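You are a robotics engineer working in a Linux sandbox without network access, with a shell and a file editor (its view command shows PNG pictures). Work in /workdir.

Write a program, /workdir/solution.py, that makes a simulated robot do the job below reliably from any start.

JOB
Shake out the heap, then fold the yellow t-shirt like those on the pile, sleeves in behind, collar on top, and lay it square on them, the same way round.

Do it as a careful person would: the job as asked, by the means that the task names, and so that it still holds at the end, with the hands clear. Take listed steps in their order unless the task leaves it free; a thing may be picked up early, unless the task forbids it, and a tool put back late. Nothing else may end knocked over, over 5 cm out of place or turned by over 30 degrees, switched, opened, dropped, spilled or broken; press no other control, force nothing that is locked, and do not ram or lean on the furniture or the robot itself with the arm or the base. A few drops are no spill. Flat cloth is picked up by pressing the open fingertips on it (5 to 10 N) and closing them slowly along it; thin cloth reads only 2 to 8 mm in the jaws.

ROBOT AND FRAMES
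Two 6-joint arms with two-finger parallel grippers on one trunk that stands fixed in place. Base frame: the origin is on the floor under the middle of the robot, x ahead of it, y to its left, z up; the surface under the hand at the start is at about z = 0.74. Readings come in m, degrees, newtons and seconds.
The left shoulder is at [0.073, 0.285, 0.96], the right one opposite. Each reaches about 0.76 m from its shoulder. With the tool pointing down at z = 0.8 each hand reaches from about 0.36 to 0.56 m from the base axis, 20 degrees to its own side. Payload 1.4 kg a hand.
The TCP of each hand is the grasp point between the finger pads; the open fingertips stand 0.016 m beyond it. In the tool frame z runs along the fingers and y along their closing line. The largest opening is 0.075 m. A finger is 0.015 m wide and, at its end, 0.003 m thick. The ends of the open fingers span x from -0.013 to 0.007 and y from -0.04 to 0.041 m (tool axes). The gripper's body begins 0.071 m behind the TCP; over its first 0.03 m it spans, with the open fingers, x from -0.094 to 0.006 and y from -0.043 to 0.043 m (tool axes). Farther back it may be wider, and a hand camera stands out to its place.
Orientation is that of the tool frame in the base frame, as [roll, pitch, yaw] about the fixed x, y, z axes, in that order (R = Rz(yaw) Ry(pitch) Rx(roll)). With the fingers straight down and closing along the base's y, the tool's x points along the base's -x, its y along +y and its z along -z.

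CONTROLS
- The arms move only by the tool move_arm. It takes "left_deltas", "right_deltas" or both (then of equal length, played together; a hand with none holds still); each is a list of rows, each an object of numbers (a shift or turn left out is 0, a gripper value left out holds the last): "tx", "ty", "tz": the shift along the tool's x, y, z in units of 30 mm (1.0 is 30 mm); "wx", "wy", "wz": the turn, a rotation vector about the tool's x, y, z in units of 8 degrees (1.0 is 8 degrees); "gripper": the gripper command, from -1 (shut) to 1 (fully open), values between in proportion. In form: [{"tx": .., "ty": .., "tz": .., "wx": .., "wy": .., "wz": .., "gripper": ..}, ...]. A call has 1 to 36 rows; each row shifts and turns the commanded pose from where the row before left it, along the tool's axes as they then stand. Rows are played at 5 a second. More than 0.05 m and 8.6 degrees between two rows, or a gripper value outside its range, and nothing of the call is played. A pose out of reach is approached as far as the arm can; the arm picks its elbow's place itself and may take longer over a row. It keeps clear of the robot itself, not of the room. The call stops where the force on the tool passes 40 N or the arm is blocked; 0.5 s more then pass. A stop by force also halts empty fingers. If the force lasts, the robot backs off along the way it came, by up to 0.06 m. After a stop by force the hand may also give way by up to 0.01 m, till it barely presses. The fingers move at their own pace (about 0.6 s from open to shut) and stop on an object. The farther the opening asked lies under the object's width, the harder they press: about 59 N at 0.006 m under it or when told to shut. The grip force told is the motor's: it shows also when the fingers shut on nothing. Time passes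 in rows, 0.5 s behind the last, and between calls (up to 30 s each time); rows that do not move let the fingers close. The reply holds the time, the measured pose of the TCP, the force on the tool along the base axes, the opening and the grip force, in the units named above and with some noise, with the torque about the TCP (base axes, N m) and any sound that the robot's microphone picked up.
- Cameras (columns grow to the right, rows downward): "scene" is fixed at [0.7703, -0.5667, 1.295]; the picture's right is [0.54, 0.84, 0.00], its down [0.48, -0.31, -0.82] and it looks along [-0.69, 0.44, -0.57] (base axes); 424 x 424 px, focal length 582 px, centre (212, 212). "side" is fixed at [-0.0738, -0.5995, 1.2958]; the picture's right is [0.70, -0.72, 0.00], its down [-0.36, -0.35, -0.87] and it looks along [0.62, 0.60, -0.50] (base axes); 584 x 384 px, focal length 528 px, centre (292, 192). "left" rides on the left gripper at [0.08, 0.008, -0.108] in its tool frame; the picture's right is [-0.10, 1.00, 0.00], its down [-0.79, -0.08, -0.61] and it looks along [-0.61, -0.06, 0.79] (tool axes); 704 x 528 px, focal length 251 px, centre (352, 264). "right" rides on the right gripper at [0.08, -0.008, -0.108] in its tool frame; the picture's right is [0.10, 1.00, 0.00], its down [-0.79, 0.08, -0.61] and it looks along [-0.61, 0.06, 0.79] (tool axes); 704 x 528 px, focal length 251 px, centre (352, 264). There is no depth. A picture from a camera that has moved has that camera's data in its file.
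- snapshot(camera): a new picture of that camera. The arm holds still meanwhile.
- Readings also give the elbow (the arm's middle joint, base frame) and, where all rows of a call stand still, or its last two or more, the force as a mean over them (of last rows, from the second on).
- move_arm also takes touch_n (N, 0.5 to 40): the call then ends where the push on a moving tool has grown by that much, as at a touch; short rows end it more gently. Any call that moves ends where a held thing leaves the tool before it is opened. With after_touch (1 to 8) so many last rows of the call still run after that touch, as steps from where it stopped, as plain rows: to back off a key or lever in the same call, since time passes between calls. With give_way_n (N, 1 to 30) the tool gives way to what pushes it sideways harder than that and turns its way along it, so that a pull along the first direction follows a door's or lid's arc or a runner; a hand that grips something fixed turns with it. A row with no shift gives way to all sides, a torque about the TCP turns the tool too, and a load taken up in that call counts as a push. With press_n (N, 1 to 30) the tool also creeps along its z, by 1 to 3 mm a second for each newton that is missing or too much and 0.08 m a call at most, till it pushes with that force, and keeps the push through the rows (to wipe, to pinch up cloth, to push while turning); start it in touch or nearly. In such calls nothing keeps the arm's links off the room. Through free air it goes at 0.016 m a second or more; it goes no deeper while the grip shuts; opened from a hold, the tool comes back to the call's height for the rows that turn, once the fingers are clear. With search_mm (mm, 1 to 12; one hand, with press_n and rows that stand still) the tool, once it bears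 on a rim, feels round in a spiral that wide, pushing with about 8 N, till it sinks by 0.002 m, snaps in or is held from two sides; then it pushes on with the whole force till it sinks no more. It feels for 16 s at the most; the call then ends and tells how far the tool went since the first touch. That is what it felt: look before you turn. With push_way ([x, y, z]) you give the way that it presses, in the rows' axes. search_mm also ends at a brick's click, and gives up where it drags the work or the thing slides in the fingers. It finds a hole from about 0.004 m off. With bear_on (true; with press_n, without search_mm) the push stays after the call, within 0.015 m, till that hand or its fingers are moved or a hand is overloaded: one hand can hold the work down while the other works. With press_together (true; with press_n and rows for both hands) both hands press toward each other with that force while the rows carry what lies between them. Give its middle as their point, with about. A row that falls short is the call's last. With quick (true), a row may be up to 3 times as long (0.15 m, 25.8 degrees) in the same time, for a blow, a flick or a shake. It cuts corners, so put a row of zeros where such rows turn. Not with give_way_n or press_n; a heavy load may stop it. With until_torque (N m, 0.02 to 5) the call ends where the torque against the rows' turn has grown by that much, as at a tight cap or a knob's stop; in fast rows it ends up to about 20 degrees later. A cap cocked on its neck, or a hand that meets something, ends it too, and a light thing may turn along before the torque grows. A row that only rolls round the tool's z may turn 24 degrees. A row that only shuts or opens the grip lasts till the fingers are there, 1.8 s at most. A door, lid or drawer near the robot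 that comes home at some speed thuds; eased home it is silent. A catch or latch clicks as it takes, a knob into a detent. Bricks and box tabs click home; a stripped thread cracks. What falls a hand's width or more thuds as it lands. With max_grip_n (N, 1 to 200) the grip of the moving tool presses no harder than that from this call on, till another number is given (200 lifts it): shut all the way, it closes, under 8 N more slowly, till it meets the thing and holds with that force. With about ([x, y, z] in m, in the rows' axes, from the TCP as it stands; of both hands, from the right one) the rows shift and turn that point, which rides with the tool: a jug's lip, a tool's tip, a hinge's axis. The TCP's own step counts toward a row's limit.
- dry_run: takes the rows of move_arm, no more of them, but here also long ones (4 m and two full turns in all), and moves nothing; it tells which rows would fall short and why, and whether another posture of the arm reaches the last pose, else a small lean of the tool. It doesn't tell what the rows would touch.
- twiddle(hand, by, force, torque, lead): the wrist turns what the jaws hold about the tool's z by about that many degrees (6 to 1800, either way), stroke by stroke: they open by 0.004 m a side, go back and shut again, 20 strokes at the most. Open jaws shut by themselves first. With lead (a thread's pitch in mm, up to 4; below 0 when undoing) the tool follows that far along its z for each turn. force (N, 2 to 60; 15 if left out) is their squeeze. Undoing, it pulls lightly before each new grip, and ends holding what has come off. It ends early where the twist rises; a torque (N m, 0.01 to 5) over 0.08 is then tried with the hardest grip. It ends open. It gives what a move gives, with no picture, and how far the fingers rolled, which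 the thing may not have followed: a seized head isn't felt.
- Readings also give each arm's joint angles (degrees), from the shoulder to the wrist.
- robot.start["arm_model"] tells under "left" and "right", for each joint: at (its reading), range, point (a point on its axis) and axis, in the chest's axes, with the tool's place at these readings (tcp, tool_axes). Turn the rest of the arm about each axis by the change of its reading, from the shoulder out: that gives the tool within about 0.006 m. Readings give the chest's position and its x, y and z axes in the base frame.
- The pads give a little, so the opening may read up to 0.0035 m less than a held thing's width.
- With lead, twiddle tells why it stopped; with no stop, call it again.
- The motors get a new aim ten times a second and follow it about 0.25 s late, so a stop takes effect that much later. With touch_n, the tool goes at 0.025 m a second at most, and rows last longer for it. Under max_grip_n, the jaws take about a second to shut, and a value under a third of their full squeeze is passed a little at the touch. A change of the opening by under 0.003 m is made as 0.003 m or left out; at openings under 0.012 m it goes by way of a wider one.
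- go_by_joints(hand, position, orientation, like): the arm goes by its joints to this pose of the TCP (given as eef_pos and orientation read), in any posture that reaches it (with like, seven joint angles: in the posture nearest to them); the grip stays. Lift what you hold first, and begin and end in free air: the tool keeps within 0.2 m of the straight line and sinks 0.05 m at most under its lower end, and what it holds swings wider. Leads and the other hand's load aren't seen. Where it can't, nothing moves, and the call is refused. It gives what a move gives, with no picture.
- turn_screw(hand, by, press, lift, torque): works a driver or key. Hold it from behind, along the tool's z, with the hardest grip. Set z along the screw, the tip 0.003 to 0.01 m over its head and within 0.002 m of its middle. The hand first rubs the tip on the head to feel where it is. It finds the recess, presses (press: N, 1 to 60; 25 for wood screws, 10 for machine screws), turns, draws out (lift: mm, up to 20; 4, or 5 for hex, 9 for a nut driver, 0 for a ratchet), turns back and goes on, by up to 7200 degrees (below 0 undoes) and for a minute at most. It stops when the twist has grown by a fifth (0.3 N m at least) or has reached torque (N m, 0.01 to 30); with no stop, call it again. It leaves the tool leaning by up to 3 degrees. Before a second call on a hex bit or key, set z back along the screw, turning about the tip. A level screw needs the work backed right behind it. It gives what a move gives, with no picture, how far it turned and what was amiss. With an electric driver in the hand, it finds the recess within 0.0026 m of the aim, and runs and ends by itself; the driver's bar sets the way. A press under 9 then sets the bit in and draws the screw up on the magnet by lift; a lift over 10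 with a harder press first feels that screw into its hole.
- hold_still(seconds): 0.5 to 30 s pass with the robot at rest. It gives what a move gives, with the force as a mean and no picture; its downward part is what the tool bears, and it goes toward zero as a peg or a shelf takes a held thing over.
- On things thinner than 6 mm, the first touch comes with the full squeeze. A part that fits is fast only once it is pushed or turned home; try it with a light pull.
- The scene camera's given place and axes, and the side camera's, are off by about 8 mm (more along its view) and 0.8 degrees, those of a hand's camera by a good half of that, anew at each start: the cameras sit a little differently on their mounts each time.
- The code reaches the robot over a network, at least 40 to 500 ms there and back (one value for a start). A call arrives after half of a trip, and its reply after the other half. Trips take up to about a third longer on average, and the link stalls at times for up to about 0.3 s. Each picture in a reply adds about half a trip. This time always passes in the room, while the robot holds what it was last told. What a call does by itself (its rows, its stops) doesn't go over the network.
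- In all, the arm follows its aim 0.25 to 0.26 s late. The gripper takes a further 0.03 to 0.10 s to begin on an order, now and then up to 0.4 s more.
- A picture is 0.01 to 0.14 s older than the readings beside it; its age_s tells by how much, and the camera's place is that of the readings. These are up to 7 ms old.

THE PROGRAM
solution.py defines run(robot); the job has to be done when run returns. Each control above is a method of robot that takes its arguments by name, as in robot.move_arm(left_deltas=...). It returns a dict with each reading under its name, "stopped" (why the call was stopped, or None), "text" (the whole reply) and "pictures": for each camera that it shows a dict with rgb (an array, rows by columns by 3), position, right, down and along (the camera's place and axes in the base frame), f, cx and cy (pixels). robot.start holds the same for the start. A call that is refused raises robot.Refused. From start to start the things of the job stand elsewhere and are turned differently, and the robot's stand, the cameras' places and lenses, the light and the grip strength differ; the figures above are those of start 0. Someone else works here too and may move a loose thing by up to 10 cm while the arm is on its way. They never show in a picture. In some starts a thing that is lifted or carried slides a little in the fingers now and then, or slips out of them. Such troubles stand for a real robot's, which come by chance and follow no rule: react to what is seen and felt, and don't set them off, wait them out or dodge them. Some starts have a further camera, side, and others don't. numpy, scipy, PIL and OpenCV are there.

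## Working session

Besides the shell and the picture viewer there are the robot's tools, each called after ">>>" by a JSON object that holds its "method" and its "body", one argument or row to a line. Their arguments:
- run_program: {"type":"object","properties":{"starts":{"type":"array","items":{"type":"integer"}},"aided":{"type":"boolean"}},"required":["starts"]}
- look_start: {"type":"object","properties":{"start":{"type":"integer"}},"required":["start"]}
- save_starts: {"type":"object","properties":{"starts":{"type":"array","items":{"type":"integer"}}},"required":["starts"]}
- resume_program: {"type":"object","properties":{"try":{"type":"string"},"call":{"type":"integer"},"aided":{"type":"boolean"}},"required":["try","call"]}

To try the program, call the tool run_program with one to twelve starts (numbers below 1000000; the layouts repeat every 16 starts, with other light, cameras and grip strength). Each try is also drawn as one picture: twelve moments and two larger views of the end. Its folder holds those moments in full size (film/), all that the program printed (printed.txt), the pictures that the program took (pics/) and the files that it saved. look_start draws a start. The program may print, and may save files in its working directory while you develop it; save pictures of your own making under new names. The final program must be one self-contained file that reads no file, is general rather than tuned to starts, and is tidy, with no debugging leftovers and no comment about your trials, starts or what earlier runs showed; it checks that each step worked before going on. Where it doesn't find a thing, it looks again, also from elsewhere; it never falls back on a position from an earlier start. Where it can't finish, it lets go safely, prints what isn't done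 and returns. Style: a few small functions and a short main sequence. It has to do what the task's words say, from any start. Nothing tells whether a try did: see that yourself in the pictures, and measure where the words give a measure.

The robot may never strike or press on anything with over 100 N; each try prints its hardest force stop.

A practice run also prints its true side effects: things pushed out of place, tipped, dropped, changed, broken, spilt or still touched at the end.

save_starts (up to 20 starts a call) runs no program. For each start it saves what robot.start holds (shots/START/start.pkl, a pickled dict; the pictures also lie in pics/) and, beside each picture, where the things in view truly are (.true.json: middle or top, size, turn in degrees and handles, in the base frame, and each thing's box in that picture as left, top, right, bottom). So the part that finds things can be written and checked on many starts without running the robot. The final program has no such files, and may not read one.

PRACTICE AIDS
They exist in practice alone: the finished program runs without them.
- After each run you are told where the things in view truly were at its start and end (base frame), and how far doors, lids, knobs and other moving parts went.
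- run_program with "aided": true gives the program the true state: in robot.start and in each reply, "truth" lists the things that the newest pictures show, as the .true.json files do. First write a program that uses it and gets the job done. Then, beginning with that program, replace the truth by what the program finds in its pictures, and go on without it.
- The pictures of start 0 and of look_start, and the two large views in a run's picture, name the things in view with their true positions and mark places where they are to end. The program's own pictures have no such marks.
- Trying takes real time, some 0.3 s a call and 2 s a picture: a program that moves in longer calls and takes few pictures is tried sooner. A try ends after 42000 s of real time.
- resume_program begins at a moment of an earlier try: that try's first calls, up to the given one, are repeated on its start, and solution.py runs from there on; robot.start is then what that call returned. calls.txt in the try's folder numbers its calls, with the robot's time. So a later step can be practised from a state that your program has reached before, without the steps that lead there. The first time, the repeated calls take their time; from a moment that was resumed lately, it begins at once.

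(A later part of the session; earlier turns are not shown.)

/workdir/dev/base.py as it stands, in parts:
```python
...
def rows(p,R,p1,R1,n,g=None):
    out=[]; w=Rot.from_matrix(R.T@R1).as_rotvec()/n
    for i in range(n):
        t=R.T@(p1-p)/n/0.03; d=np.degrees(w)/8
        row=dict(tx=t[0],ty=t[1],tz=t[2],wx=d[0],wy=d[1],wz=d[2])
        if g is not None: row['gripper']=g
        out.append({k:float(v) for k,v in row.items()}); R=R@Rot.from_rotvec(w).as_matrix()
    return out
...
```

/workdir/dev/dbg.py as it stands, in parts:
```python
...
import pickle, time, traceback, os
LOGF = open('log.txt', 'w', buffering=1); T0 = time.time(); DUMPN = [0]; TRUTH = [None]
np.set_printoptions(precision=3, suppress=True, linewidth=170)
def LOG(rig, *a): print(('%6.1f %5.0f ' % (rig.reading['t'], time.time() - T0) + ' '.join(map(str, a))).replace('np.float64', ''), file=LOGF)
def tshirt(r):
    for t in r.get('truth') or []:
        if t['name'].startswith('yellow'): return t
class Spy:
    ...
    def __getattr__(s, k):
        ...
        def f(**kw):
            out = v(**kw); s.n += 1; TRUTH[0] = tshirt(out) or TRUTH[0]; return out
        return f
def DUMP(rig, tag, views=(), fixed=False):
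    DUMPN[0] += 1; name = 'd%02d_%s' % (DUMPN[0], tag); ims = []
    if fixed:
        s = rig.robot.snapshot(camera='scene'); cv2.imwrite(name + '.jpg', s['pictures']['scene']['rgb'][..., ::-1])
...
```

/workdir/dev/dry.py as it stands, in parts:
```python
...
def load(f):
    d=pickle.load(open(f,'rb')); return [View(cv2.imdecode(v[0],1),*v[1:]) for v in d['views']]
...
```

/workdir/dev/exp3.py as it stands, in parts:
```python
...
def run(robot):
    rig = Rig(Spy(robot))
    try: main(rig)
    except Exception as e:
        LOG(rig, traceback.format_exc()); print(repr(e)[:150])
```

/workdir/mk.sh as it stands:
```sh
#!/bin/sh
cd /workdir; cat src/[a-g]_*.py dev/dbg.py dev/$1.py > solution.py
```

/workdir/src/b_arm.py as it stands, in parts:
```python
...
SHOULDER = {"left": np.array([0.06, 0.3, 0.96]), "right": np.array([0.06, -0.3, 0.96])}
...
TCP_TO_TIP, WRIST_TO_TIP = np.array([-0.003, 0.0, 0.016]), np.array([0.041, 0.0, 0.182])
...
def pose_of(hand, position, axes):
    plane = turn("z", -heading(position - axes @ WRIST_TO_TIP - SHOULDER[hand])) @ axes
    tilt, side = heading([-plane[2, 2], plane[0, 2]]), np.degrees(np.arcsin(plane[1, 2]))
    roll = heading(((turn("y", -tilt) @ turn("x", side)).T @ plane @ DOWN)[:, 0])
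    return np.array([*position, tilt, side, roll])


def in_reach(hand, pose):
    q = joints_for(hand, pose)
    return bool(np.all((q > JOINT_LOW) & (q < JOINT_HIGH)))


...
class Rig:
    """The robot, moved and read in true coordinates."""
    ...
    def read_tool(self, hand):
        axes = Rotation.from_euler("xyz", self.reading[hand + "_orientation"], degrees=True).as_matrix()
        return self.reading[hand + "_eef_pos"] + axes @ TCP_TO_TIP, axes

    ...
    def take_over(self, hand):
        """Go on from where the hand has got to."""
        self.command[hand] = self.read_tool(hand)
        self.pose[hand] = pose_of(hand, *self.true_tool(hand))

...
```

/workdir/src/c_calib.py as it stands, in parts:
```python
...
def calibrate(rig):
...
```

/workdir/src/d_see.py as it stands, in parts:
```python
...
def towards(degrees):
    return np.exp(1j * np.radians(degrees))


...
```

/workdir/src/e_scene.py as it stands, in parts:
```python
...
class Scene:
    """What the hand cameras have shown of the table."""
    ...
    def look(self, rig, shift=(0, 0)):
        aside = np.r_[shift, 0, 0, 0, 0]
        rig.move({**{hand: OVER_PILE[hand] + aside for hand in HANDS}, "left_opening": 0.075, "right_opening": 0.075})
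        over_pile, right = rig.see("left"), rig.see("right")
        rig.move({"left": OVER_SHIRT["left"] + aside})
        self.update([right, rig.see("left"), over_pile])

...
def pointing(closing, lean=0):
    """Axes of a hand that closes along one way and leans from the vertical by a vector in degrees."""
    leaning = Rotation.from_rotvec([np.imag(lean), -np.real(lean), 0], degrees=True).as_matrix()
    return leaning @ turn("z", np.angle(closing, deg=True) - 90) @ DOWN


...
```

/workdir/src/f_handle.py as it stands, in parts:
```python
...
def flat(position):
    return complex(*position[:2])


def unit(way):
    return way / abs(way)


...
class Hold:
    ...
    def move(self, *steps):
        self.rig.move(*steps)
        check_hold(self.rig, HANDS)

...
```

```bash
cd /workdir && cut -c1-260 runs/005_start11/log.txt | head -70; echo; cut -c1-260 runs/005_start8/log.txt; cat runs/005_start11/calls.txt | sed -n '60,80p' | cut -c1-300
```

```text
  19.6    32 variant 1 cal 2177
  32.1    43 d01_after_None call 28 open 0.21 own [[0.37, -0.384, 0.741], [0.362, -0.312, 0.741], [0.464, -0.256, 0.741], [0.289, -0.36, 0.741]] neck [0.388, -0.221, 0.745] top 0.851
  32.1    43 {'HALVED': ((0.534-0.399j), -71, (0.24)), 'FLAT': ((0.212-0.341j), 151, (0.16)), 'HEM': ((0.11-0.072j), 131, (0.4)), 'LEFT_TOP': ((0.298-0.45j), -72, (0.49)), 'RIGHT_TOP': ((0.213-0.342j), 151, (0.48))} pile Fit(origin=np.complex128(0.464657871578
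  42.0    68 pressed {'right': ((7.7), 11.1, [0.28, -0.37, 0.74, 0.0, 0.0, 0.0])}
  54.2   352 shut [('right', 0.0035)]
  63.7   492 d02_tip call 35 open 0.36 own [[0.354, -0.323, 0.742], [0.41, -0.065, 0.744], [0.349, -0.145, 0.753], [0.337, -0.428, 0.935]] neck [0.259, -0.312, 0.761] top 0.952
  66.3   523 pressed {'left': ((11.2), 4.1, [0.4, -0.09, 0.74, 6.29, -0.0, -0.0])}
  73.9   635 shut [('left', 0.0032)]
  85.5   775 d03_tip call 42 open 0.35 own [[0.331, -0.005, 0.744], [0.34, -0.006, 1.002], [0.334, -0.142, 0.743], [0.344, -0.335, 0.75]] neck [0.285, -0.214, 0.742] top 1.021
  88.1   804 pressed {'right': ((5.5), 6.3, [0.34, -0.32, 0.74, 0.0, 0.0, 0.0])}
  95.9   928 shut [('right', 0.0035)]
  99.8   981 stretch 0.405 0.4 1.1
 100.7   995 stretch 0.43 0.425 0.9
 101.8  1008 stretch 0.455 0.45 1.4
 102.8  1018 stretch 0.48 0.473 0.5
 103.6  1028 stretch 0.505 0.496 1.4
 104.7  1042 stretch 0.53 0.514 1.0
 105.8  1056 stretch 0.555 0.529 3.5
 128.2  1199 d04_after_shake call 63 open 0.57 own [[0.388, -0.215, 0.753], [0.25, -0.026, 0.742], [0.44, -0.115, 0.742], [0.299, -0.505, 0.745]] neck [0.395, -0.369, 0.744] top 0.778
 128.2  1199 {'HALVED': ((0.398-0.377j), -32, (0.5)), 'FLAT': ((0.398-0.377j), -32, (0.41)), 'HEM': ((0.623-0.283j), 11, (0.66)), 'LEFT_TOP': ((0.397-0.376j), -33, (0.99)), 'RIGHT_TOP': ((0.432-0.284j), -9, (0.69))} pile Fit(origin=np.complex128(0.461486540939
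 133.8  1210 INTERRUPTED stopped in row 20 (right hand): the force on the tool passed its limit at 102 N (the readings are from after the stop); the commanded pose is now the measured one
 145.5  1231 d05_after_sleeves! call 69 open 0.57 own [[0.388, -0.215, 0.753], [0.249, -0.027, 0.742], [0.44, -0.115, 0.742], [0.297, -0.509, 0.747]] neck [0.397, -0.369, 0.744] top 0.778
 145.5  1231 {'HALVED': ((0.402-0.378j), -32, (0.51)), 'FLAT': ((0.402-0.378j), -31, (0.41)), 'HEM': ((0.625-0.291j), 10, (0.66)), 'LEFT_TOP': ((0.4-0.378j), -32, (0.99)), 'RIGHT_TOP': ((0.435-0.287j), -11, (0.68))} pile Fit(origin=np.complex128(0.465018140982
 151.6  1244 pressed {'left': ((11.9), 2.5, [0.43, -0.12, 0.74, 15.73, 0.0, 0.0]), 'right': ((7.5), 11.2, [0.28, -0.46, 0.74, 0.0, 0.0, 0.0])}
 153.7  1285 shut [('left', 0.0026), ('right', 0.0035)]
 158.1  1359 stretch 0.369 0.369 1.3
 159.1  1373 stretch 0.394 0.393 0.2
 160.0  1382 stretch 0.419 0.416 1.5
 160.9  1390 stretch 0.444 0.441 1.3
 161.7  1399 stretch 0.469 0.46 1.8
 162.8  1409 stretch 0.494 0.476 1.7
 163.7  1418 stretch 0.519 0.488 3.8
 188.5  1527 d06_after_sleeves call 89 open 0.65 own [[0.479, -0.423, 0.742], [0.46, -0.1, 0.742], [0.203, -0.043, 0.743], [0.311, -0.492, 0.755]] neck [0.31, -0.254, 0.746] top 0.768
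 188.5  1527 {'HALVED': ((0.442-0.159j), 31, (0.35)), 'FLAT': ((0.049-0.286j), -177, (0.43)), 'HEM': ((0.049-0.285j), -178, (0.98)), 'LEFT_TOP': ((0.459-0.375j), -24, (0.74)), 'RIGHT_TOP': ((0.447-0.159j), 29, (0.73))} pile Fit(origin=np.complex128(0.465461703
 195.5  1539 pressed {'left': ((12.9), 0.9, [0.45, -0.12, 0.74, 19.63, 0.0, 0.0]), 'right': ((3.8), 3.4, [0.46, -0.41, 0.74, 0.0, -0.0, 0.0])}
 198.3  1563 shut [('left', 0.0035), ('right', 0.0042)]
 226.1  1674 d07_after_flat call 102 open 0.84 own [[0.23, -0.373, 0.755], [0.21, -0.083, 0.766], [0.473, -0.019, 0.744], [0.534, -0.416, 0.753]] neck [0.598, -0.21, 0.744] top 0.767
 226.1  1674 {'HALVED': ((0.595-0.205j), 5, (0.39)), 'FLAT': ((0.619-0.215j), 0, (0.52)), 'HEM': ((0.62-0.209j), 1, (0.96)), 'LEFT_TOP': ((0.213-0.106j), 155, (0.7)), 'RIGHT_TOP': ((0.218-0.324j), -153, (0.72))} pile Fit(origin=np.complex128(0.4653387211614054
 232.1  1683 pressed {'left': ((11.8), 17.4, [0.21, -0.07, 0.74, 0.0, 0.0, 0.0]), 'right': ((9.0), 10.9, [0.21, -0.36, 0.74, 0.0, 0.0, 0.0])}
 234.1  1702 shut [('left', 0.0016), ('right', 0.0048)]
 235.5  1713 INTERRUPTED stopped in row 3 (left hand): the held thing left the tool; the commanded pose is now the measured one
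 243.3  1726 d08_after_flat! call 111 open 0.86 own [[0.216, -0.375, 0.76], [0.201, -0.087, 0.763], [0.47, -0.017, 0.744], [0.525, -0.416, 0.753]] neck [0.593, -0.212, 0.743] top 0.766
 243.3  1727 {'HALVED': ((0.588-0.221j), 1, (0.39)), 'FLAT': ((0.597-0.251j), -6, (0.47)), 'HEM': ((0.629-0.22j), -1, (0.92)), 'LEFT_TOP': ((0.23-0.106j), 151, (0.74)), 'RIGHT_TOP': ((0.601-0.18j), 3, (0.71))} pile Fit(origin=np.complex128(0.4745139197952064+0
 245.6  1731 pressed {'left': ((42.5), 7.9, [0.22, -0.07, 0.74, 0.0, 0.0, 0.0]), 'right': ((33.2), 1.1, [0.22, -0.36, 0.74, 0.0, 0.0, -0.0])}
 247.6  1739 shut [('left', 0.0), ('right', 0.0)]
 247.6  1739 INTERRUPTED the cloth is not in the fingers
 253.8  1752 d09_after_flat! call 119 open 0.86 own [[0.216, -0.375, 0.76], [0.201, -0.087, 0.763], [0.47, -0.017, 0.744], [0.525, -0.416, 0.753]] neck [0.593, -0.212, 0.743] top 0.766
 253.8  1752 {'HALVED': ((0.594-0.214j), 2, (0.4)), 'FLAT': ((0.598-0.216j), 0, (0.51)), 'HEM': ((0.633-0.256j), -7, (0.83)), 'LEFT_TOP': ((0.495-0.086j), 60, (0.63)), 'RIGHT_TOP': ((0.607-0.181j), 3, (0.7))} pile Fit(origin=np.complex128(0.45777846410715317+0
 258.5  1755 pressed {'right': ((134.6), 0.3, [0.49, -0.02, 0.74, 5.4, -0.0, -0.0])}
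 260.9  1757 shut [('right', 0.0)]
 260.9  1757 INTERRUPTED the cloth is not in the fingers
 266.0  1762 d10_after_shake! call 128 open 0.86 own [[0.216, -0.375, 0.76], [0.201, -0.087, 0.763], [0.47, -0.017, 0.744], [0.525, -0.416, 0.753]] neck [0.593, -0.212, 0.743] top 0.766
 266.0  1763 {'HALVED': ((0.272-0.173j), 151, (0.41)), 'FLAT': ((0.272-0.172j), 151, (0.31)), 'HEM': ((0.418+0.041j), 88, (0.64)), 'LEFT_TOP': ((0.441-0.026j), 112, (0.6)), 'RIGHT_TOP': ((0.273-0.173j), 151, (0.74))} pile Fit(origin=np.complex128(0.25146848262
 269.7  1765 pressed {'right': ((139.1), -0.7, [0.26, -0.36, 0.74, 0.0, 0.0, 0.0])}
 272.0  1766 shut [('right', 0.0)]
 272.0  1766 INTERRUPTED the cloth is not in the fingers
 276.6  1772 d11_after_shake! call 137 open 0.86 own [[0.216, -0.375, 0.76], [0.201, -0.087, 0.763], [0.47, -0.017, 0.744], [0.525, -0.416, 0.753]] neck [0.593, -0.212, 0.743] top 0.766
 276.6  1772 {'HALVED': ((0.59-0.177j), 7, (0.38)), 'FLAT': ((0.66-0.221j), 0, (0.46)), 'HEM': ((0.659-0.224j), -1, (0.99)), 'LEFT_TOP': ((0.26-0.108j), 152, (0.73)), 'RIGHT_TOP': ((0.603-0.183j), 2, (0.78))} pile Fit(origin=np.complex128(0.24588871703039525+0
 279.6  1774 pressed {'left': ((154.3), 0.2, [0.25, -0.08, 0.74, 0.0, 0.0, 0.0]), 'right': ((135.9), -0.2, [0.25, -0.36, 0.74, 0.0, 0.0, 0.0])}
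 281.6  1775 shut [('left', 0.0), ('right', 0.0)]
 281.6  1775 INTERRUPTED the cloth is not in the fingers
 287.0  1781 d12_after_flat! call 145 open 0.86 own [[0.216, -0.375, 0.76], [0.201, -0.087, 0.763], [0.47, -0.017, 0.744], [0.525, -0.416, 0.753]] neck [0.593, -0.212, 0.743] top 0.766
 287.0  1782 {'HALVED': ((0.587-0.204j), 4, (0.4)), 'FLAT': ((0.589-0.18j), 7, (0.37)), 'HEM': ((0.387+0.041j), 88, (0.65)), 'LEFT_TOP': ((0.396-0.122j), 130, (0.55)), 'RIGHT_TOP': ((0.6-0.179j), 4, (0.69))} pile Fit(origin=np.complex128(0.24588871703039525+0.
 291.2  1785 pressed {'right': ((187.9), 0.1, [0.22, -0.23, 0.74, 0.0, 0.0, -0.0])}
 293.3  1786 shut [('right', 0.0)]
 293.3  1786 INTERRUPTED the cloth is not in the fingers
 297.6  1792 d13_after_shake! call 154 open 0.86 own [[0.216, -0.375, 0.76], [0.201, -0.087, 0.763], [0.47, -0.017, 0.744], [0.525, -0.416, 0.753]] neck [0.593, -0.212, 0.743] top 0.766
 297.6  1792 {'HALVED': ((0.35-0.109j), 147, (0.39)), 'FLAT': ((0.593-0.217j), 0, (0.33)), 'HEM': ((0.739-0.258j), -6, (0.88)), 'LEFT_TOP': ((0.349-0.109j), 147, (0.74)), 'RIGHT_TOP': ((0.598-0.179j), 4, (0.72))} pile Fit(origin=np.complex128(0.245888717030395
 299.8  1794 pressed {'left': ((146.8), 0.0, [0.35, -0.07, 0.74, 0.0, 0.0, -0.0]), 'right': ((188.1), -0.4, [0.32, -0.36, 0.74, 0.0, 0.0, 0.0])}
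 300.8  1795 shut [('left', 0.0214), ('right', 0.0205)]

  19.4    30 variant 1 cal 1167
  31.2    41 d01_after_None call 28 open 0.18 own [[0.382, -0.315, 0.741], [0.332, -0.335, 0.742], [0.222, -0.317, 0.741], [0.378, -0.25, 0.741]] neck [0.308, -0.307, 0.796] top 0.857
  31.2    41 {'HALVED': ((0.432-0.184j), 7, (0.23)), 'FLAT': ((0.185-0.39j), 161, (0.16)), 'HEM': ((0.618-0.531j), -47, (0.44)), 'LEFT_TOP': ((0.31-0.48j), -51, (0.49)), 'RIGHT_TOP': ((0.188-0.395j), 163, (0.5))} pile Fit(origin=np.complex128(0.425095266679319
  41.1    48 pressed {'right': ((104.8), 0.5, [0.23, -0.31, 0.74, 0.0, 0.0, 0.0])}
  43.5    50 shut [('right', 0.0)]
  43.5    50 INTERRUPTED the cloth is not in the fingers
  53.9    60 d02_after_shake! call 37 open 0.18 own [[0.382, -0.315, 0.741], [0.332, -0.335, 0.742], [0.222, -0.317, 0.741], [0.378, -0.25, 0.741]] neck [0.308, -0.307, 0.796] top 0.857
  53.9    60 {'HALVED': ((0.484-0.223j), -8, (0.23)), 'FLAT': ((0.483-0.222j), -8, (0.18)), 'HEM': ((0.569-0.596j), -42, (0.44)), 'LEFT_TOP': ((0.277-0.472j), -71, (0.48)), 'RIGHT_TOP': ((0.495-0.235j), -14, (0.52))} pile Fit(origin=np.complex128(0.42115291346
  63.4    66 pressed {'right': ((127.8), 0.5, [0.23, -0.32, 0.74, 0.0, 0.0, -0.0])}
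  65.8    68 shut [('right', 0.0)]
  65.8    68 INTERRUPTED the cloth is not in the fingers
  80.2    80 d03_after_shake! call 46 open 0.18 own [[0.382, -0.315, 0.741], [0.332, -0.335, 0.742], [0.222, -0.317, 0.741], [0.378, -0.25, 0.741]] neck [0.308, -0.307, 0.796] top 0.857
  80.2    81 {'HALVED': ((0.464-0.203j), -2, (0.23)), 'FLAT': ((0.464-0.203j), -2, (0.18)), 'HEM': ((0.554-0.604j), -44, (0.43)), 'LEFT_TOP': ((0.416-0.166j), 110, (0.46)), 'RIGHT_TOP': ((0.47-0.205j), -4, (0.52))} pile Fit(origin=np.complex128(0.4232930774990
  90.9    88 pressed {'right': ((18.0), -0.3, [0.23, -0.32, 0.74, 0.0, 0.0, 0.0])}
  93.2    90 shut [('right', 0.0)]
  93.2    90 INTERRUPTED the cloth is not in the fingers
60 121.0 s snapshot
61 121.2 s snapshot
62 128.2 s move_arm
63 128.3 s snapshot
64 133.8 s move_arm
65 138.1 s move_arm
66 138.2 s snapshot
67 138.3 s snapshot
68 145.5 s move_arm
69 145.6 s snapshot
70 151.6 s move_arm
71 153.7 s move_arm
72 157.2 s move_arm
73 158.1 s move_arm
74 159.1 s move_arm
75 160.0 s move_arm
76 160.9 s move_arm
77 161.7 s move_arm
78 162.8 s move_arm
79 163.7 s move_arm
80 164.6 s move_arm
```

View /workdir/runs/005_start11/film.png

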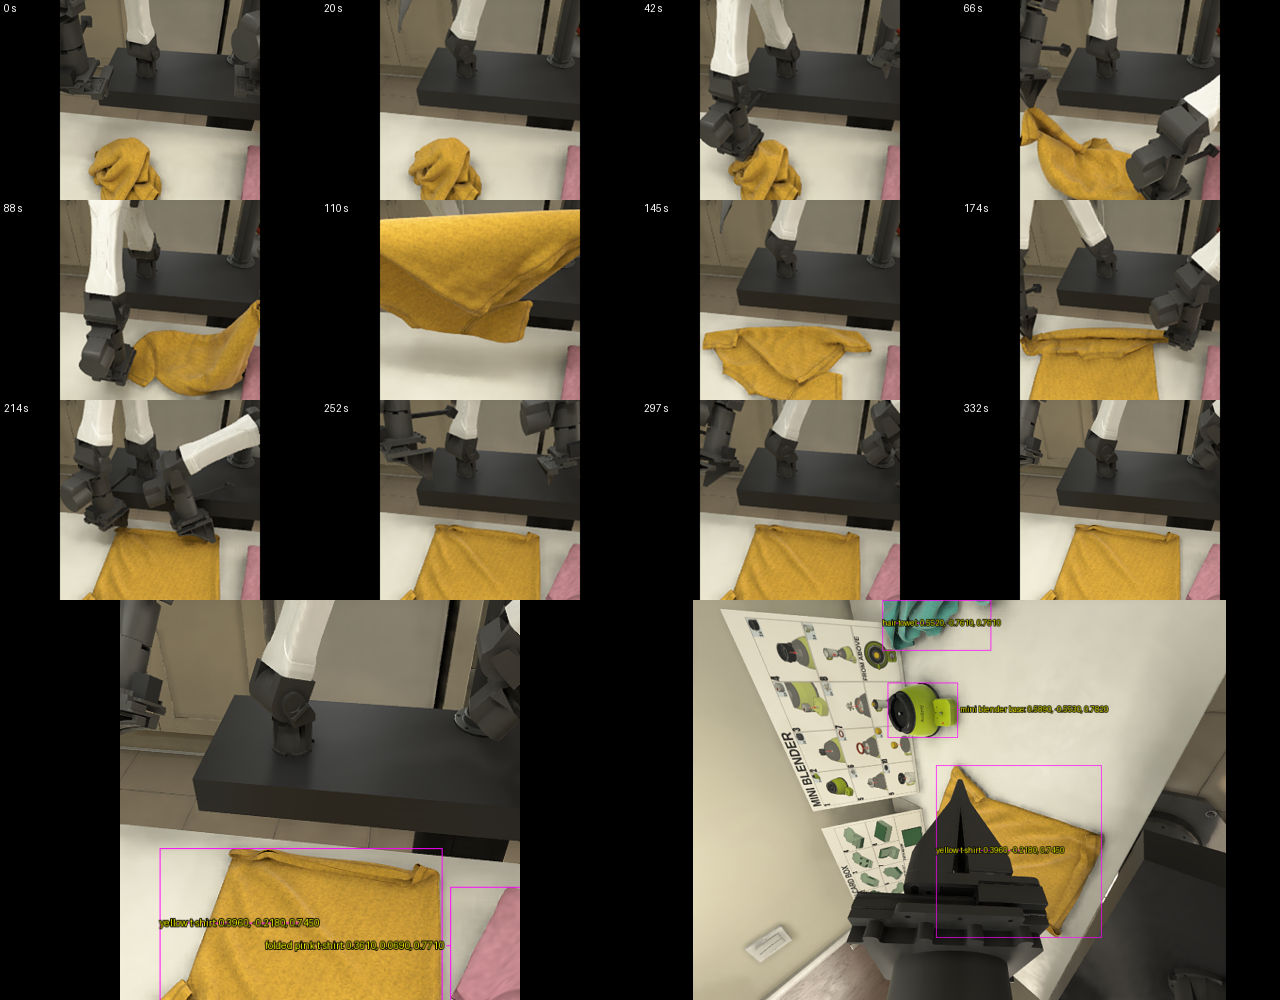

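```bash
cd /workdir && cat runs/005_start8/calls.txt | sed -n '20,40p'; ls runs/005_start8 runs/005_start8/pics | head -40; python3 - <<'E'
p='/workdir/dev/dbg.py'; s=open(p).read()
s=s.replace("""            out = v(**kw); s.n += 1; TRUTH[0] = tshirt(out) or TRUTH[0]; return out
""","""            out = v(**kw); s.n += 1; TRUTH[0] = tshirt(out) or TRUTH[0]
            if k != 'snapshot':
                pickle.dump((s.n, k, kw, {a: b for a, b in out.items() if a != 'pictures'}, dict(RIG[0].command), dict(RIG[0].pose)), CALLF); CALLF.flush()
            return out
""").replace("TRUTH = [None]","TRUTH = [None]; RIG = [None]; CALLF = open('calls.pkl', 'wb')")
open(p,'w').write(s)
p='/workdir/dev/exp3.py'; s=open(p).read()
s=s.replace("rig = Rig(Spy(robot))","rig = RIG[0] = Rig(Spy(robot))")
open(p,'w').write(s)
E
cat > dev/exp4.py <<'E'

def main(rig):
    LOG(rig, 'cal', calibrate(rig))
    scene = Scene()
    for i in range(2):
        scene.look(rig)
        rig.move({"left": [0.27, 0.0, 1.0, 5, 0, 30]})
        rig.move({"right": [0.23, -0.31, 0.92, 0, 0, 0]})
def run(robot):
    rig = RIG[0] = Rig(Spy(robot))
    try: main(rig)
    except Exception as e:
        LOG(rig, traceback.format_exc()); print(repr(e)[:150])
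E
./mk.sh exp4
cat > dev/calls.py <<'E'
import pickle,sys,numpy as np
from scipy.spatial.transform import Rotation as Rot
np.set_printoptions(precision=2,suppress=True,linewidth=200)
def calls(d):
    f=open(d+'/calls.pkl','rb'); out=[]
    while True:
        try: out.append(pickle.load(f))
        except EOFError: return out
if __name__=='__main__':
    t=0; lo,hi=(int(a) for a in sys.argv[2:4]) if len(sys.argv)>3 else (0,9999)
    for n,k,kw,r,cmd,pose in calls(sys.argv[1]):
        s=''
        for h in ('left','right'):
            A=Rot.from_euler('xyz',r[h+'_orientation'],degrees=True).as_matrix(); p=r[h+'_eef_pos']+A@[-.003,0,.016]
            s+=' %s %s d%s a%.0f w%.1f'%(h[0],pose[h][:3],np.round((p-cmd[h][0])*1e3).astype(int),np.degrees(Rot.from_matrix(A.T@cmd[h][1]).magnitude()),r[h+'_gripper_width']*1e3)
        if lo<=n<=hi:
            print(n,'rows',len(kw.get('left_deltas',[])),'%.1fs'%(r['t']-t),s,r['stopped'] or '')
            if '-t' in sys.argv: print('   ',r['text'].split('t:')[0][:400].replace('\n',' '))
        t=r['t']
E
```

```text
20 15.7 s snapshot
21 19.4 s move_arm
22 19.4 s snapshot
23 19.6 s snapshot
24 23.9 s move_arm
25 24.0 s snapshot
26 24.1 s snapshot
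27 31.2 s move_arm
28 31.3 s snapshot
29 35.4 s move_arm
30 41.1 s move_arm
31 43.5 s move_arm
32 46.3 s move_arm
33 48.7 s move_arm
34 48.8 s snapshot
35 48.9 s snapshot
36 53.9 s move_arm
37 54.0 s snapshot
38 58.1 s move_arm
39 63.4 s move_arm
40 65.8 s move_arm
runs/005_start8:
calls.txt
d01_after_None.pkl
d02_after_shake!.pkl
d03_after_shake!.pkl
film
film.png
log.txt
pics
printed.txt
solution.py

runs/005_start8/pics:
000_left.json
000_left.png
000_right.json
000_right.png
000_scene.json
000_scene.png
000_side.json
000_side.png
001_left.json
001_left.png
002_right.json
002_right.png
004_left.json
004_left.png
005_right.json
005_right.png
008_left.json
008_left.png
009_right.json
009_right.png
011_left.json
011_left.png
012_right.json
012_right.png
014_left.json
014_left.png
015_right.json
```

>>> {"method": "run_program", "body": {
  "starts": [8]
}}

```text
start 8: the program ran to its end; ended at 63 s after 37 calls; force stops 0; side effects: none; picture: runs/006_start8/film.png
truly, at the start (base frame, m): yellow t-shirt middle [0.338, -0.308, 0.774], its own corners (two of the hem, then the upper outer ends) [[0.382, -0.315, 0.741], [0.332, -0.335, 0.742], [0.222, -0.317, 0.741], [0.378, -0.25, 0.741]], the middle of its top edge [0.308, -0.307, 0.796], 18% lying open; folded pink t-shirt middle [0.312, 0.086, 0.771], turned -96.0 degrees; folded blue t-shirt middle [0.322, 0.083, 0.75], turned -99.0 degrees; mini blender base middle [0.539, -0.553, 0.782], turned -90.0 degrees
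truly, at the end (base frame, m): yellow t-shirt middle [0.338, -0.308, 0.774], its own corners (two of the hem, then the upper outer ends) [[0.382, -0.315, 0.741], [0.332, -0.335, 0.742], [0.222, -0.317, 0.741], [0.378, -0.25, 0.741]], the middle of its top edge [0.308, -0.307, 0.796], 18% lying open; folded pink t-shirt middle [0.312, 0.086, 0.771], turned -96.0 degrees; folded blue t-shirt middle [0.322, 0.083, 0.75], turned -99.0 degrees; mini blender base middle [0.539, -0.553, 0.782], turned -90.0 degrees
```

```bash
cd /workdir && python3 dev/calls.py runs/006_start8; python3 - <<'E'
import sys; sys.path.insert(0,'/workdir/dev')
from calls import calls
c=calls('/workdir/runs/006_start8')
for x in c[7:11]: print(x[0], x[3]['text'][:900]); print('--')
E
```

```text
3 rows 11 3.2s  l [0.31 0.3  1.19] d[-2  0  0] a0 w75.0 r [ 0.31 -0.3   1.19] d[ 0 -1 -3] a1 w75.0 
6 rows 9 2.6s  l [0.44 0.02 0.95] d[-1  1  0] a0 w75.0 r [ 0.42 -0.42  0.95] d[ 1  2 -1] a0 w75.0 
9 rows 4 1.7s  l [ 0.27 -0.05  0.92] d[ 2 -1 -2] a0 w75.0 r [ 0.27 -0.5   0.92] d[3 2 0] a0 w75.0 
12 rows 8 2.5s  l [0.43 0.11 1.14] d[-1 -2 -3] a0 w75.0 r [ 0.43 -0.28  1.14] d[-1 -1 -2] a0 w75.0 
15 rows 13 3.4s  l [0.28 0.23 0.91] d[ 1 -1  0] a1 w75.0 r [ 0.29 -0.17  0.93] d[ 0 -1  0] a1 w75.0 
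18 rows 5 2.0s  l [0.47 0.25 0.91] d[-1  1  1] a0 w75.0 r [ 0.47 -0.14  0.94] d[-3  2 -1] a0 w75.0 
21 rows 15 3.8s  l [0.27 0.06 1.14] d[ 2  3 -2] a0 w75.0 r [ 0.3  -0.42  1.11] d[-2  0 -1] a1 w75.0 
24 rows 1 4.4s  l [0.27 0.06 1.14] d[ 0  1 -2] a0 w75.0 r [ 0.3  -0.42  1.11] d[-3 -1 -2] a1 w75.0 
27 rows 31 7.4s  l [ 0.38 -0.04  1.11] d[ 0 -2 -2] a0 w75.0 r [ 0.3  -0.42  1.11] d[-3 -1 -2] a1 w75.0 
29 rows 14 3.9s  l [0.27 0.   1.  ] d[ 2 -1  2] a0 w75.0 r [ 0.3  -0.42  1.11] d[-3 -1 -2] a1 w75.0 
30 rows 24 5.5s  l [0.27 0.   1.  ] d[ 2 -1  3] a0 w75.0 r [ 0.23 -0.31  0.92] d[ 0 -1  1] a1 w75.0 
31 rows 24 5.6s  l [0.27 0.06 1.14] d[0 0 0] a0 w75.0 r [ 0.3  -0.42  1.11] d[ 0  0 -2] a0 w75.0 
34 rows 31 7.4s  l [ 0.38 -0.04  1.11] d[ 0 -2 -1] a0 w75.0 r [ 0.3  -0.42  1.11] d[ 0  0 -2] a0 w75.0 
36 rows 14 3.9s  l [0.27 0.   1.  ] d[2 0 1] a1 w75.0 r [ 0.3  -0.42  1.11] d[ 0  0 -2] a0 w75.0 
37 rows 24 5.5s  l [0.27 0.   1.  ] d[2 0 1] a1 w75.0 r [ 0.23 -0.31  0.92] d[1 0 2] a1 w75.0 
24 t: 23.6
left_eef_pos: [0.2657, 0.0813, 1.1469]
left_orientation: [160.0, -18.5, 14.1]
left_wrist_force: [-0.2, -0.5, 0.2]
left_wrist_torque: [-0.05, -0.04, -0.01]
left_gripper_width: 0.075
left_gripper_force: 0.1
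left_joint angles: [60.9, -11.8, 0.0, 84.5, 82.7, 101.5, -110.8]
left_elbow: [0.0432, 0.33, 1.2181]
right_eef_pos: [0.2941, -0.4219, 1.1324]
right_orientation: [164.7, -30.6, 28.0]
right_wrist_force: [0.4, 0.5, -0.5]
right_wrist_torque: [-0.01, 0.03, 0.04]
right_gripper_width: 0.075
right_gripper_force: 0.1
right_joint angles: [-52.2, -21.9, 0.0, 99.4, 80.0, 64.0, 109.3]
right_elbow: [0.012, -0.238, 1.2049]
left joints allow a turn about the tool's z of: [0.0, -100.0]
right joints allow a turn about the tool's z of: [0.0, -250.0]
chest position: [-0.0002, -0.0, 0.9601]
chest axes: [[1.0, 0.0, 0.0], [0.0, 1.0, 0.0], [0.0, 0.0, 1.0]]
--
27 t: 31.0
left_eef_pos: [0.3732, -0.0228, 1.1274]
left_orientation: [-158.5, -32.0, -119.0]
left_wrist_force: [2.0, -0.6, 0.6]
left_wrist_torque: [0.03, -0.04, -0.03]
left_gripper_width: 0.075
left_gripper_force: 0.0
left_joint angles: [30.7, 18.1, 0.0, 64.5, 71.5, 61.2, 104.7]
left_elbow: [0.1481, 0.2481, 1.211]
right_eef_pos: [0.294, -0.422, 1.1324]
right_orientation: [164.7, -30.6, 28.0]
right_wrist_force: [-1.0, -0.3, 0.0]
right_wrist_torque: [-0.03, -0.02, -0.02]
right_gripper_width: 0.075
right_gripper_force: 0.1
right_joint angles: [-52.2, -21.9, 0.0, 99.4, 80.0, 63.9, 109.2]
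right_elbow: [0.012, -0.238, 1.2049]
left joints allow a turn about the tool's z of: [70.0, -10.0]
right joints allow a turn about the tool's z of: [0.0, -250.0]
chest position: [-0.0002, -0.0, 0.9601]
chest axes: [[1.0, 0.0, 0.0], [0.0, 1.0, 0.0], [0.0, 0.0, 1.0]]
--
29 t: 34.9
left_eef_pos: [0.2648, 0.0169, 1.0239]
left_orientation: [-178.6, 3.8, 159.0]
left_wrist_force: [-0.2, 0.6, -0.7]
left_wrist_torque: [-0.02, -0.02, 0.03]
left_gripper_width: 0.075
left_gripper_force: 0.0
left_joint angles: [50.9, 23.8, 0.0, 65.1, 87.1, 90.7, 29.7]
left_elbow: [0.14, 0.202, 1.202]
right_eef_pos: [0.294, -0.422, 1.1324]
right_orientation: [164.7, -30.6, 28.0]
right_wrist_force: [-1.0, 0.6, -0.9]
right_wrist_torque: [-0.03, 0.0, -0.02]
right_gripper_width: 0.075
right_gripper_force: 0.0
right_joint angles: [-52.2, -21.9, 0.0, 99.4, 80.0, 63.9, 109.2]
right_elbow: [0.012, -0.238, 1.2049]
left joints allow a turn about the tool's z of: [150.0, -90.0]
right joints allow a turn about the tool's z of: [0.0, -250.0]
chest position: [-0.0002, -0.0, 0.9601]
chest axes: [[1.0, 0.0, 0.0], [0.0, 1.0, 0.0], [0.0, 0.0, 1.0]]
--
30 t: 40.4
left_eef_pos: [0.2648, 0.0169, 1.0241]
left_orientation: [-178.6, 3.8, 159.0]
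left_wrist_force: [-0.1, 0.1, -0.4]
left_wrist_torque: [0.02, 0.01, 0.0]
left_gripper_width: 0.075
left_gripper_force: 0.1
left_joint angles: [50.8, 23.7, 0.0, 65.1, 87.1, 90.6, 29.8]
left_elbow: [0.14, 0.202, 1.202]
right_eef_pos: [0.2308, -0.3077, 0.9394]
right_orientation: [179.9, 1.1, 177.3]
right_wrist_force: [-0.1, -0.5, -1.2]
right_wrist_torque: [-0.04, -0.01, -0.03]
right_gripper_width: 0.075
right_gripper_force: 0.1
right_joint angles: [-2.7, -12.9, 0.0, 125.1, 66.8, 89.9, 0.0]
right_elbow: [0.0209, -0.2981, 1.2169]
left joints allow a turn about the tool's z of: [150.0, -90.0]
right joints allow a turn about the tool's z of: [130.0, -130.0]
chest position: [-0.0002, -0.0, 0.9601]
chest axes: [[1.0, 0.0, 0.0], [0.0, 1.0, 0.0], [0.0, 0.0, 1.0]]
--
```

```bash
cd /workdir && cat > dev/exp4.py <<'E'

def main(rig):
    LOG(rig, 'cal', calibrate(rig))
    scene = Scene()
    scene.look(rig)
    rig.move({"left": [0.27, 0.1, 1.1, 5, 0, 30]})
    scene.obstacles = scene.obstacles[2:]
    for x, y in ((0.23, -0.14), (0.23, -0.47), (0.2, -0.47), (0.23, -0.3)):
        rig.move({"right": [x, y, 0.92, 0, 0, 0], "right_opening": 0.03})
        for z in (0.89, 0.86, 0.83, 0.80) + ((0.77,) if y != -0.3 else ()):
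            rig.move({"right": [x, y, z, 0, 0, 0], "speed": 0.08})
            if np.linalg.norm(rig.read_tool("right")[0] - rig.command["right"][0]) > 0.015:
                rig.take_over("right"); break
        rig.move({"right": [x + 0.02, y, 0.95, 0, 0, 0]})
def run(robot):
    rig = RIG[0] = Rig(Spy(robot))
    try: main(rig)
    except Exception as e:
        LOG(rig, traceback.format_exc()); print(repr(e)[:150])
E
./mk.sh exp4
```

```text
(no output)
```

>>> {"method": "run_program", "body": {
  "starts": [8],
  "aided": true
}}

```text
start 8: the program ran to its end; ended at 71 s after 56 calls; force stops 0; side effects: none; picture: runs/007_start8/film.png
truly, at the start (base frame, m): yellow t-shirt middle [0.338, -0.308, 0.774], its own corners (two of the hem, then the upper outer ends) [[0.382, -0.315, 0.741], [0.332, -0.335, 0.742], [0.222, -0.317, 0.741], [0.378, -0.25, 0.741]], the middle of its top edge [0.308, -0.307, 0.796], 18% lying open; folded pink t-shirt middle [0.312, 0.086, 0.771], turned -96.0 degrees; folded blue t-shirt middle [0.322, 0.083, 0.75], turned -99.0 degrees; mini blender base middle [0.539, -0.553, 0.782], turned -90.0 degrees
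truly, at the end (base frame, m): yellow t-shirt middle [0.338, -0.308, 0.774], its own corners (two of the hem, then the upper outer ends) [[0.382, -0.315, 0.741], [0.332, -0.335, 0.742], [0.222, -0.317, 0.741], [0.378, -0.25, 0.741]], the middle of its top edge [0.308, -0.307, 0.796], 18% lying open; folded pink t-shirt middle [0.312, 0.086, 0.771], turned -96.0 degrees; folded blue t-shirt middle [0.322, 0.083, 0.75], turned -99.0 degrees; mini blender base middle [0.539, -0.553, 0.782], turned -90.0 degrees
```

```bash
cd /workdir && python3 dev/calls.py runs/007_start8 29 99 -t | grep -v '^ *$' | sed 's/ l \[.* r / r /'
```

```text
29 rows 12 3.5s  r [ 0.3  -0.42  1.11] d[-2 -1 -1] a0 w75.0 
30 rows 28 6.3s  r [ 0.23 -0.14  0.92] d[-3 -2 -2] a1 w29.6 
31 rows 2 1.0s  r [ 0.23 -0.14  0.89] d[-1  1  1] a0 w29.6 
32 rows 2 1.0s  r [ 0.23 -0.14  0.86] d[0 0 2] a1 w29.6 
33 rows 2 1.0s  r [ 0.23 -0.14  0.83] d[0 1 2] a1 w29.6 
34 rows 2 1.0s  r [ 0.23 -0.14  0.8 ] d[-1  1  1] a0 w29.6 
35 rows 2 1.0s  r [ 0.23 -0.14  0.77] d[-1  1  1] a0 w29.6 
36 rows 4 1.3s  r [ 0.25 -0.14  0.95] d[-2 -2 -5] a1 w29.6 
37 rows 13 3.3s  r [ 0.23 -0.47  0.92] d[-2  1  0] a0 w29.6 
38 rows 2 0.9s  r [ 0.23 -0.47  0.89] d[-1 -1  2] a0 w29.6 
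39 rows 2 1.0s  r [ 0.23 -0.47  0.86] d[-1 -1  2] a0 w29.6 
40 rows 2 1.0s  r [ 0.23 -0.47  0.83] d[-1 -2  1] a0 w29.6 
41 rows 2 1.0s  r [ 0.23 -0.47  0.8 ] d[ 0 -1  3] a0 w29.6 
42 rows 2 1.0s  r [ 0.23 -0.47  0.77] d[ 0 -1  1] a0 w29.6 
43 rows 4 1.4s  r [ 0.25 -0.47  0.95] d[-3 -1 -4] a1 w29.6 
44 rows 2 1.0s  r [ 0.2  -0.47  0.92] d[-1  0 -1] a0 w29.6 
45 rows 2 1.0s  r [ 0.2  -0.47  0.89] d[-1 -2  2] a0 w29.6 
46 rows 2 0.9s  r [ 0.2  -0.47  0.86] d[-1 -2  1] a0 w29.6 
47 rows 2 1.0s  r [ 0.2  -0.47  0.83] d[-2 -1  1] a0 w29.6 
48 rows 2 1.0s  r [ 0.2  -0.47  0.8 ] d[-1 -1  1] a0 w29.6 
49 rows 2 1.0s  r [ 0.2  -0.47  0.77] d[-1 -1  0] a1 w29.6 
50 rows 4 1.5s  r [ 0.22 -0.47  0.95] d[-3  0 -3] a1 w29.6 
51 rows 7 2.0s  r [ 0.23 -0.3   0.92] d[1 0 0] a0 w29.6 
52 rows 2 0.9s  r [ 0.23 -0.3   0.89] d[ 1 -1  0] a0 w29.6 
53 rows 2 1.0s  r [ 0.23 -0.3   0.86] d[ 1 -1  1] a0 w29.6 
54 rows 2 1.0s  r [ 0.23 -0.3   0.83] d[0 0 1] a0 w29.6 
55 rows 2 0.8s  r [ 0.23 -0.3   0.8 ] d[ 0  0 30] a0 w29.6 
56 rows 3 1.2s  r [ 0.25 -0.3   0.95] d[-3  1 -3] a1 w29.6 
```

```bash
cd /workdir && python3 - <<'E'
import sys,pickle; sys.path.insert(0,'/workdir/dev')
from calls import calls
c=calls('/workdir/runs/007_start8')
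for x in c:
    if x[0] in (54,55,56): print(x[0], x[2]['right_deltas'], '\n', x[3]['text'][-900:]); print('--')
print(c[-1][3].keys())
s=pickle.load(open('shots/8/start.pkl','rb')); 
for j in s['arm_model']['right']['joints'] if 'joints' in s['arm_model']['right'] else [s['arm_model']['right']]: print(j)
E
```

```text
54 [{'tx': 0.0019607333795999132, 'ty': -0.00025297113735414976, 'tz': 0.5024291975407439, 'wx': -6.271143399972412e-07, 'wy': 0.0002926984400714831, 'wz': 1.4981983866353363e-07, 'gripper': -0.19999999999999996}, {'tx': 0.0021996276559172667, 'ty': -0.00025264646727070464, 'tz': 0.5027948607222437, 'wx': -7.384166460800371e-07, 'wy': 0.00034464751743884726, 'wz': 1.764103540592153e-07, 'gripper': -0.19999999999999996}] 
 t: 69.3
left_eef_pos: [0.2586, 0.1174, 1.1138]
left_orientation: [-169.8, 18.1, 173.2]
left_wrist_force: [0.1, 0.0, 1.2]
left_wrist_torque: [-0.04, -0.01, 0.0]
left_gripper_width: 0.075
left_gripper_force: 0.1
left_joint angles: [38.3, -3.7, 0.0, 76.8, 86.2, 90.5, 29.8]
left_elbow: [0.0619, 0.298, 1.223]
right_eef_pos: [0.2309, -0.296, 0.8483]
right_orientation: [179.8, 1.0, -178.5]
right_wrist_force: [0.0, -0.8, 0.7]
right_wrist_torque: [0.02, 0.0, -0.02]
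right_gripper_width: 0.0296
right_gripper_force: 0.0
right_joint angles: [1.2, -5.0, 0.0, 140.7, 43.3, 89.8, -0.3]
right_elbow: [0.0569, -0.3001, 1.223]
left joints allow a turn about the tool's z of: [160.0, -90.0]
right joints allow a turn about the tool's z of: [130.0, -130.0]
chest position: [-0.0002, -0.0, 0.9601]
chest axes: [[1.0, 0.0, 0.0], [0.0, 1.0, 0.0], [0.0, 0.0, 1.0]]
--
55 [{'tx': 0.0024910505157317692, 'ty': -0.00025220090098852674, 'tz': 0.5031442063072563, 'wx': -8.540700354847482e-07, 'wy': 0.00039862741314323016, 'wz': 2.0404035873863406e-07, 'gripper': -0.19999999999999996}, {'tx': 0.002836181885677829, 'ty': -0.00025162400455285586, 'tz': 0.5034617887092604, 'wx': -9.716611680233998e-07, 'wy': 0.00045351172827531194, 'wz': 2.321332971165408e-07, 'gripper': -0.19999999999999996}] 
 rist_force: [0.0, -0.3, 0.0]
left_wrist_torque: [-0.01, 0.01, 0.06]
left_gripper_width: 0.075
left_gripper_force: 0.1
left_joint angles: [38.3, -3.7, 0.0, 76.8, 86.2, 90.5, 29.8]
left_elbow: [0.0619, 0.298, 1.223]
right_eef_pos: [0.2312, -0.2961, 0.848]
right_orientation: [179.8, 1.0, -178.5]
right_wrist_force: [-0.3, -0.5, -0.1]
right_wrist_torque: [0.05, 0.03, -0.04]
right_gripper_width: 0.0296
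right_gripper_force: 0.2
right_joint angles: [1.2, -4.9, 0.0, 140.7, 43.2, 89.8, -0.3]
right_elbow: [0.0569, -0.3001, 1.223]
right hand out of reach, approached as far as the arm can: row 1 (row 1: the arm would meet the robot's body; short by 0.015 m and 0.0 degrees)
left joints allow a turn about the tool's z of: [160.0, -90.0]
right joints allow a turn about the tool's z of: [130.0, -130.0]
chest position: [-0.0002, -0.0, 0.9601]
chest axes: [[1.0, 0.0, 0.0], [0.0, 1.0, 0.0], [0.0, 0.0, 1.0]]
--
56 [{'tx': -0.22835314190740977, 'ty': 0.008999522735673608, 'tz': -1.333997956088242, 'wx': 0.0071048076767260306, 'wy': 0.008208472393677994, 'wz': -0.003538065756344721, 'gripper': -0.19999999999999996}, {'tx': -0.22673572273885761, 'ty': 0.007515012846538149, 'tz': -1.3319506427905974, 'wx': 0.007142397118705654, 'wy': 0.0073978074292565445, 'wz': -0.0027262680581586827, 'gripper': -0.19999999999999996}, {'tx': -0.22441592685891523, 'ty': 0.006060335144769235, 'tz': -1.3300281977201396, 'wx': 0.007171963377899875, 'wy': 0.007638923522520631, 'wz': -0.0019967015035527174, 'gripper': -0.19999999999999996}] 
 t: 71.3
left_eef_pos: [0.2586, 0.1174, 1.1138]
left_orientation: [-169.8, 18.1, 173.2]
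left_wrist_force: [-0.6, 0.3, 1.1]
left_wrist_torque: [-0.03, 0.0, 0.02]
left_gripper_width: 0.075
left_gripper_force: 0.0
left_joint angles: [38.3, -3.7, 0.0, 76.8, 86.2, 90.5, 29.8]
left_elbow: [0.0619, 0.298, 1.223]
right_eef_pos: [0.2468, -0.2942, 0.9653]
right_orientation: [180.0, 0.2, -178.5]
right_wrist_force: [-1.1, -0.2, -1.4]
right_wrist_torque: [0.01, -0.03, 0.02]
right_gripper_width: 0.0296
right_gripper_force: 0.0
right_joint angles: [1.8, -9.1, 0.0, 116.3, 72.6, 90.0, 0.3]
right_elbow: [0.0382, -0.301, 1.2211]
left joints allow a turn about the tool's z of: [160.0, -90.0]
right joints allow a turn about the tool's z of: [130.0, -130.0]
chest position: [-0.0002, -0.0, 0.9601]
chest axes: [[1.0, 0.0, 0.0], [0.0, 1.0, 0.0], [0.0, 0.0, 1.0]]
--
dict_keys(['stopped', 'text', 't', 'left_eef_pos', 'left_orientation', 'left_wrist_force', 'left_wrist_torque', 'left_gripper_width', 'left_gripper_force', 'left_joint angles', 'left_elbow', 'right_eef_pos', 'right_orientation', 'right_wrist_force', 'right_wrist_torque', 'right_gripper_width', 'right_gripper_force', 'right_joint angles', 'right_elbow', "left joints allow a turn about the tool's z of", "right joints allow a turn about the tool's z of", 'chest position', 'chest axes', 'truth'])
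{'at': [-9.56, 5.11, 0.0, 98.34, 76.51, 89.67, -9.98], 'range': [[-148.0, 173.0], [-88.0, 118.0], [0.0, 0.0], [2.0, 175.0], [-88.0, 88.0], [2.0, 178.0], [-118.0, 118.0]], 'point': [[0.06, -0.3, -0.0409], [0.0797, -0.3033, 0.0], [0.0797, -0.3033, 0.0], [0.1029, -0.3072, 0.263], [0.3516, -0.3491, 0.2643], [0.3906, -0.3557, 0.1904], [0.3518, -0.349, 0.155]], 'axis': [[0.0, 0.0, 1.0], [0.1662, 0.9861, 0.0], [0.0, 0.0, 0.0], [0.1662, 0.9861, 0.0], [0.1662, 0.9861, 0.0], [-0.9861, 0.1662, -0.0008], [0.0018, 0.0055, -1.0]], 'slides': [False, False, False, False, False, False, False], 'tcp': [0.308, -0.3485, 0.024], 'tool_axes': [[-1.0, -0.0072, -0.0018], [-0.0072, 1.0, 0.0055], [0.0018, 0.0055, -1.0]]}
```

```bash
cd /workdir
cat > dev/exp5.py <<'E'

def rows_through(here, poses):
    p, A = here; rows = []
    for q, B in poses:
        t = A.T @ (q - B @ TCP_TO_TIP - p + A @ TCP_TO_TIP) / 0.03; w = Rotation.from_matrix(A.T @ B).as_rotvec(degrees=True) / 8
        rows.append(dict(zip(("tx", "ty", "tz", "wx", "wy", "wz"), map(float, [*t, *w])))); p, A = q, B
    return rows
def main(rig):
    rng = np.random.default_rng(int(rig.robot.start['pictures']['right']['rgb'][::7, ::7].sum()))
    out = []
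    for mode in ('right', 'left', 'both'):
        rig.move({"left": [0.36, 0.05 if mode != 'right' else 0.5, 1.0, 0, 0, 0], "right": [0.36, -0.3 if mode != 'left' else -0.6, 1.0, 0, 0, 0], "left_opening": 0.03, "right_opening": 0.03})
        while sum(o[0] == mode for o in out) < 110:
            if mode != 'both':
                y = rng.uniform(-0.6, 0.0) if mode == 'right' else rng.uniform(-0.12, 0.35); z = rng.choice([rng.uniform(0.73, 0.8), rng.uniform(0.74, 1.0)])
                nat = 1j * unit(0.25 + 1j * y - flat(SHOULDER[mode]))
                A = pointing(nat * towards(rng.uniform(-90, 90)), complex(rng.uniform(-25, 35), rng.uniform(-25, 25)) * rng.choice([0.3, 1]))
                a, b = np.array([0.33, y, z]), np.array([0.1, y, z])
                if not in_reach(mode, pose_of(mode, a, A)): continue
                plan = {mode: [(a + [0, 0, 0.1], A), (a, A), (b, A)]}
            else:
                m = complex(rng.uniform(0.27, 0.45), rng.uniform(-0.25, 0.15)); way = towards(rng.uniform(-40, 100)); z = rng.uniform(0.74, 1.2); plan = {}; tw = rng.choice([1, 1j])
                for h, sg in (('left', 1), ('right', -1)):
                    nat = 1j * unit(m - flat(SHOULDER[h])); c = way * tw; c *= np.sign((c / nat).real)
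                    A = pointing(c, unit(m - flat(SHOULDER[h])) * rng.uniform(0, 40) + complex(*rng.uniform(-10, 10, 2)))
                    a = m + sg * 0.15j * way; b = m + sg * 0.02j * way
                    plan[h] = [(np.array([0.33, m.imag + sg * 0.2, max(z, 0.9)]), A), (np.array([a.real, a.imag, z]), A), (np.array([b.real, b.imag, z]), A)]
                if not all(in_reach(h, pose_of(h, *p)) for h in plan for p in plan[h]): continue
            try: text = rig.robot.r.dry_run(**{h + '_deltas': rows_through(rig.command[h], plan[h]) for h in plan})['text']
            except rig.robot.Refused as e: text = 'REFUSED %s' % e
            out.append((mode, plan, text))
        pickle.dump(out, open('probe.pkl', 'wb'))
def run(robot):
    rig = RIG[0] = Rig(Spy(robot))
    try: main(rig)
    except Exception as e:
        LOG(rig, traceback.format_exc()); print(repr(e)[:150])
E
./mk.sh exp5
```

```text
(no output)
```

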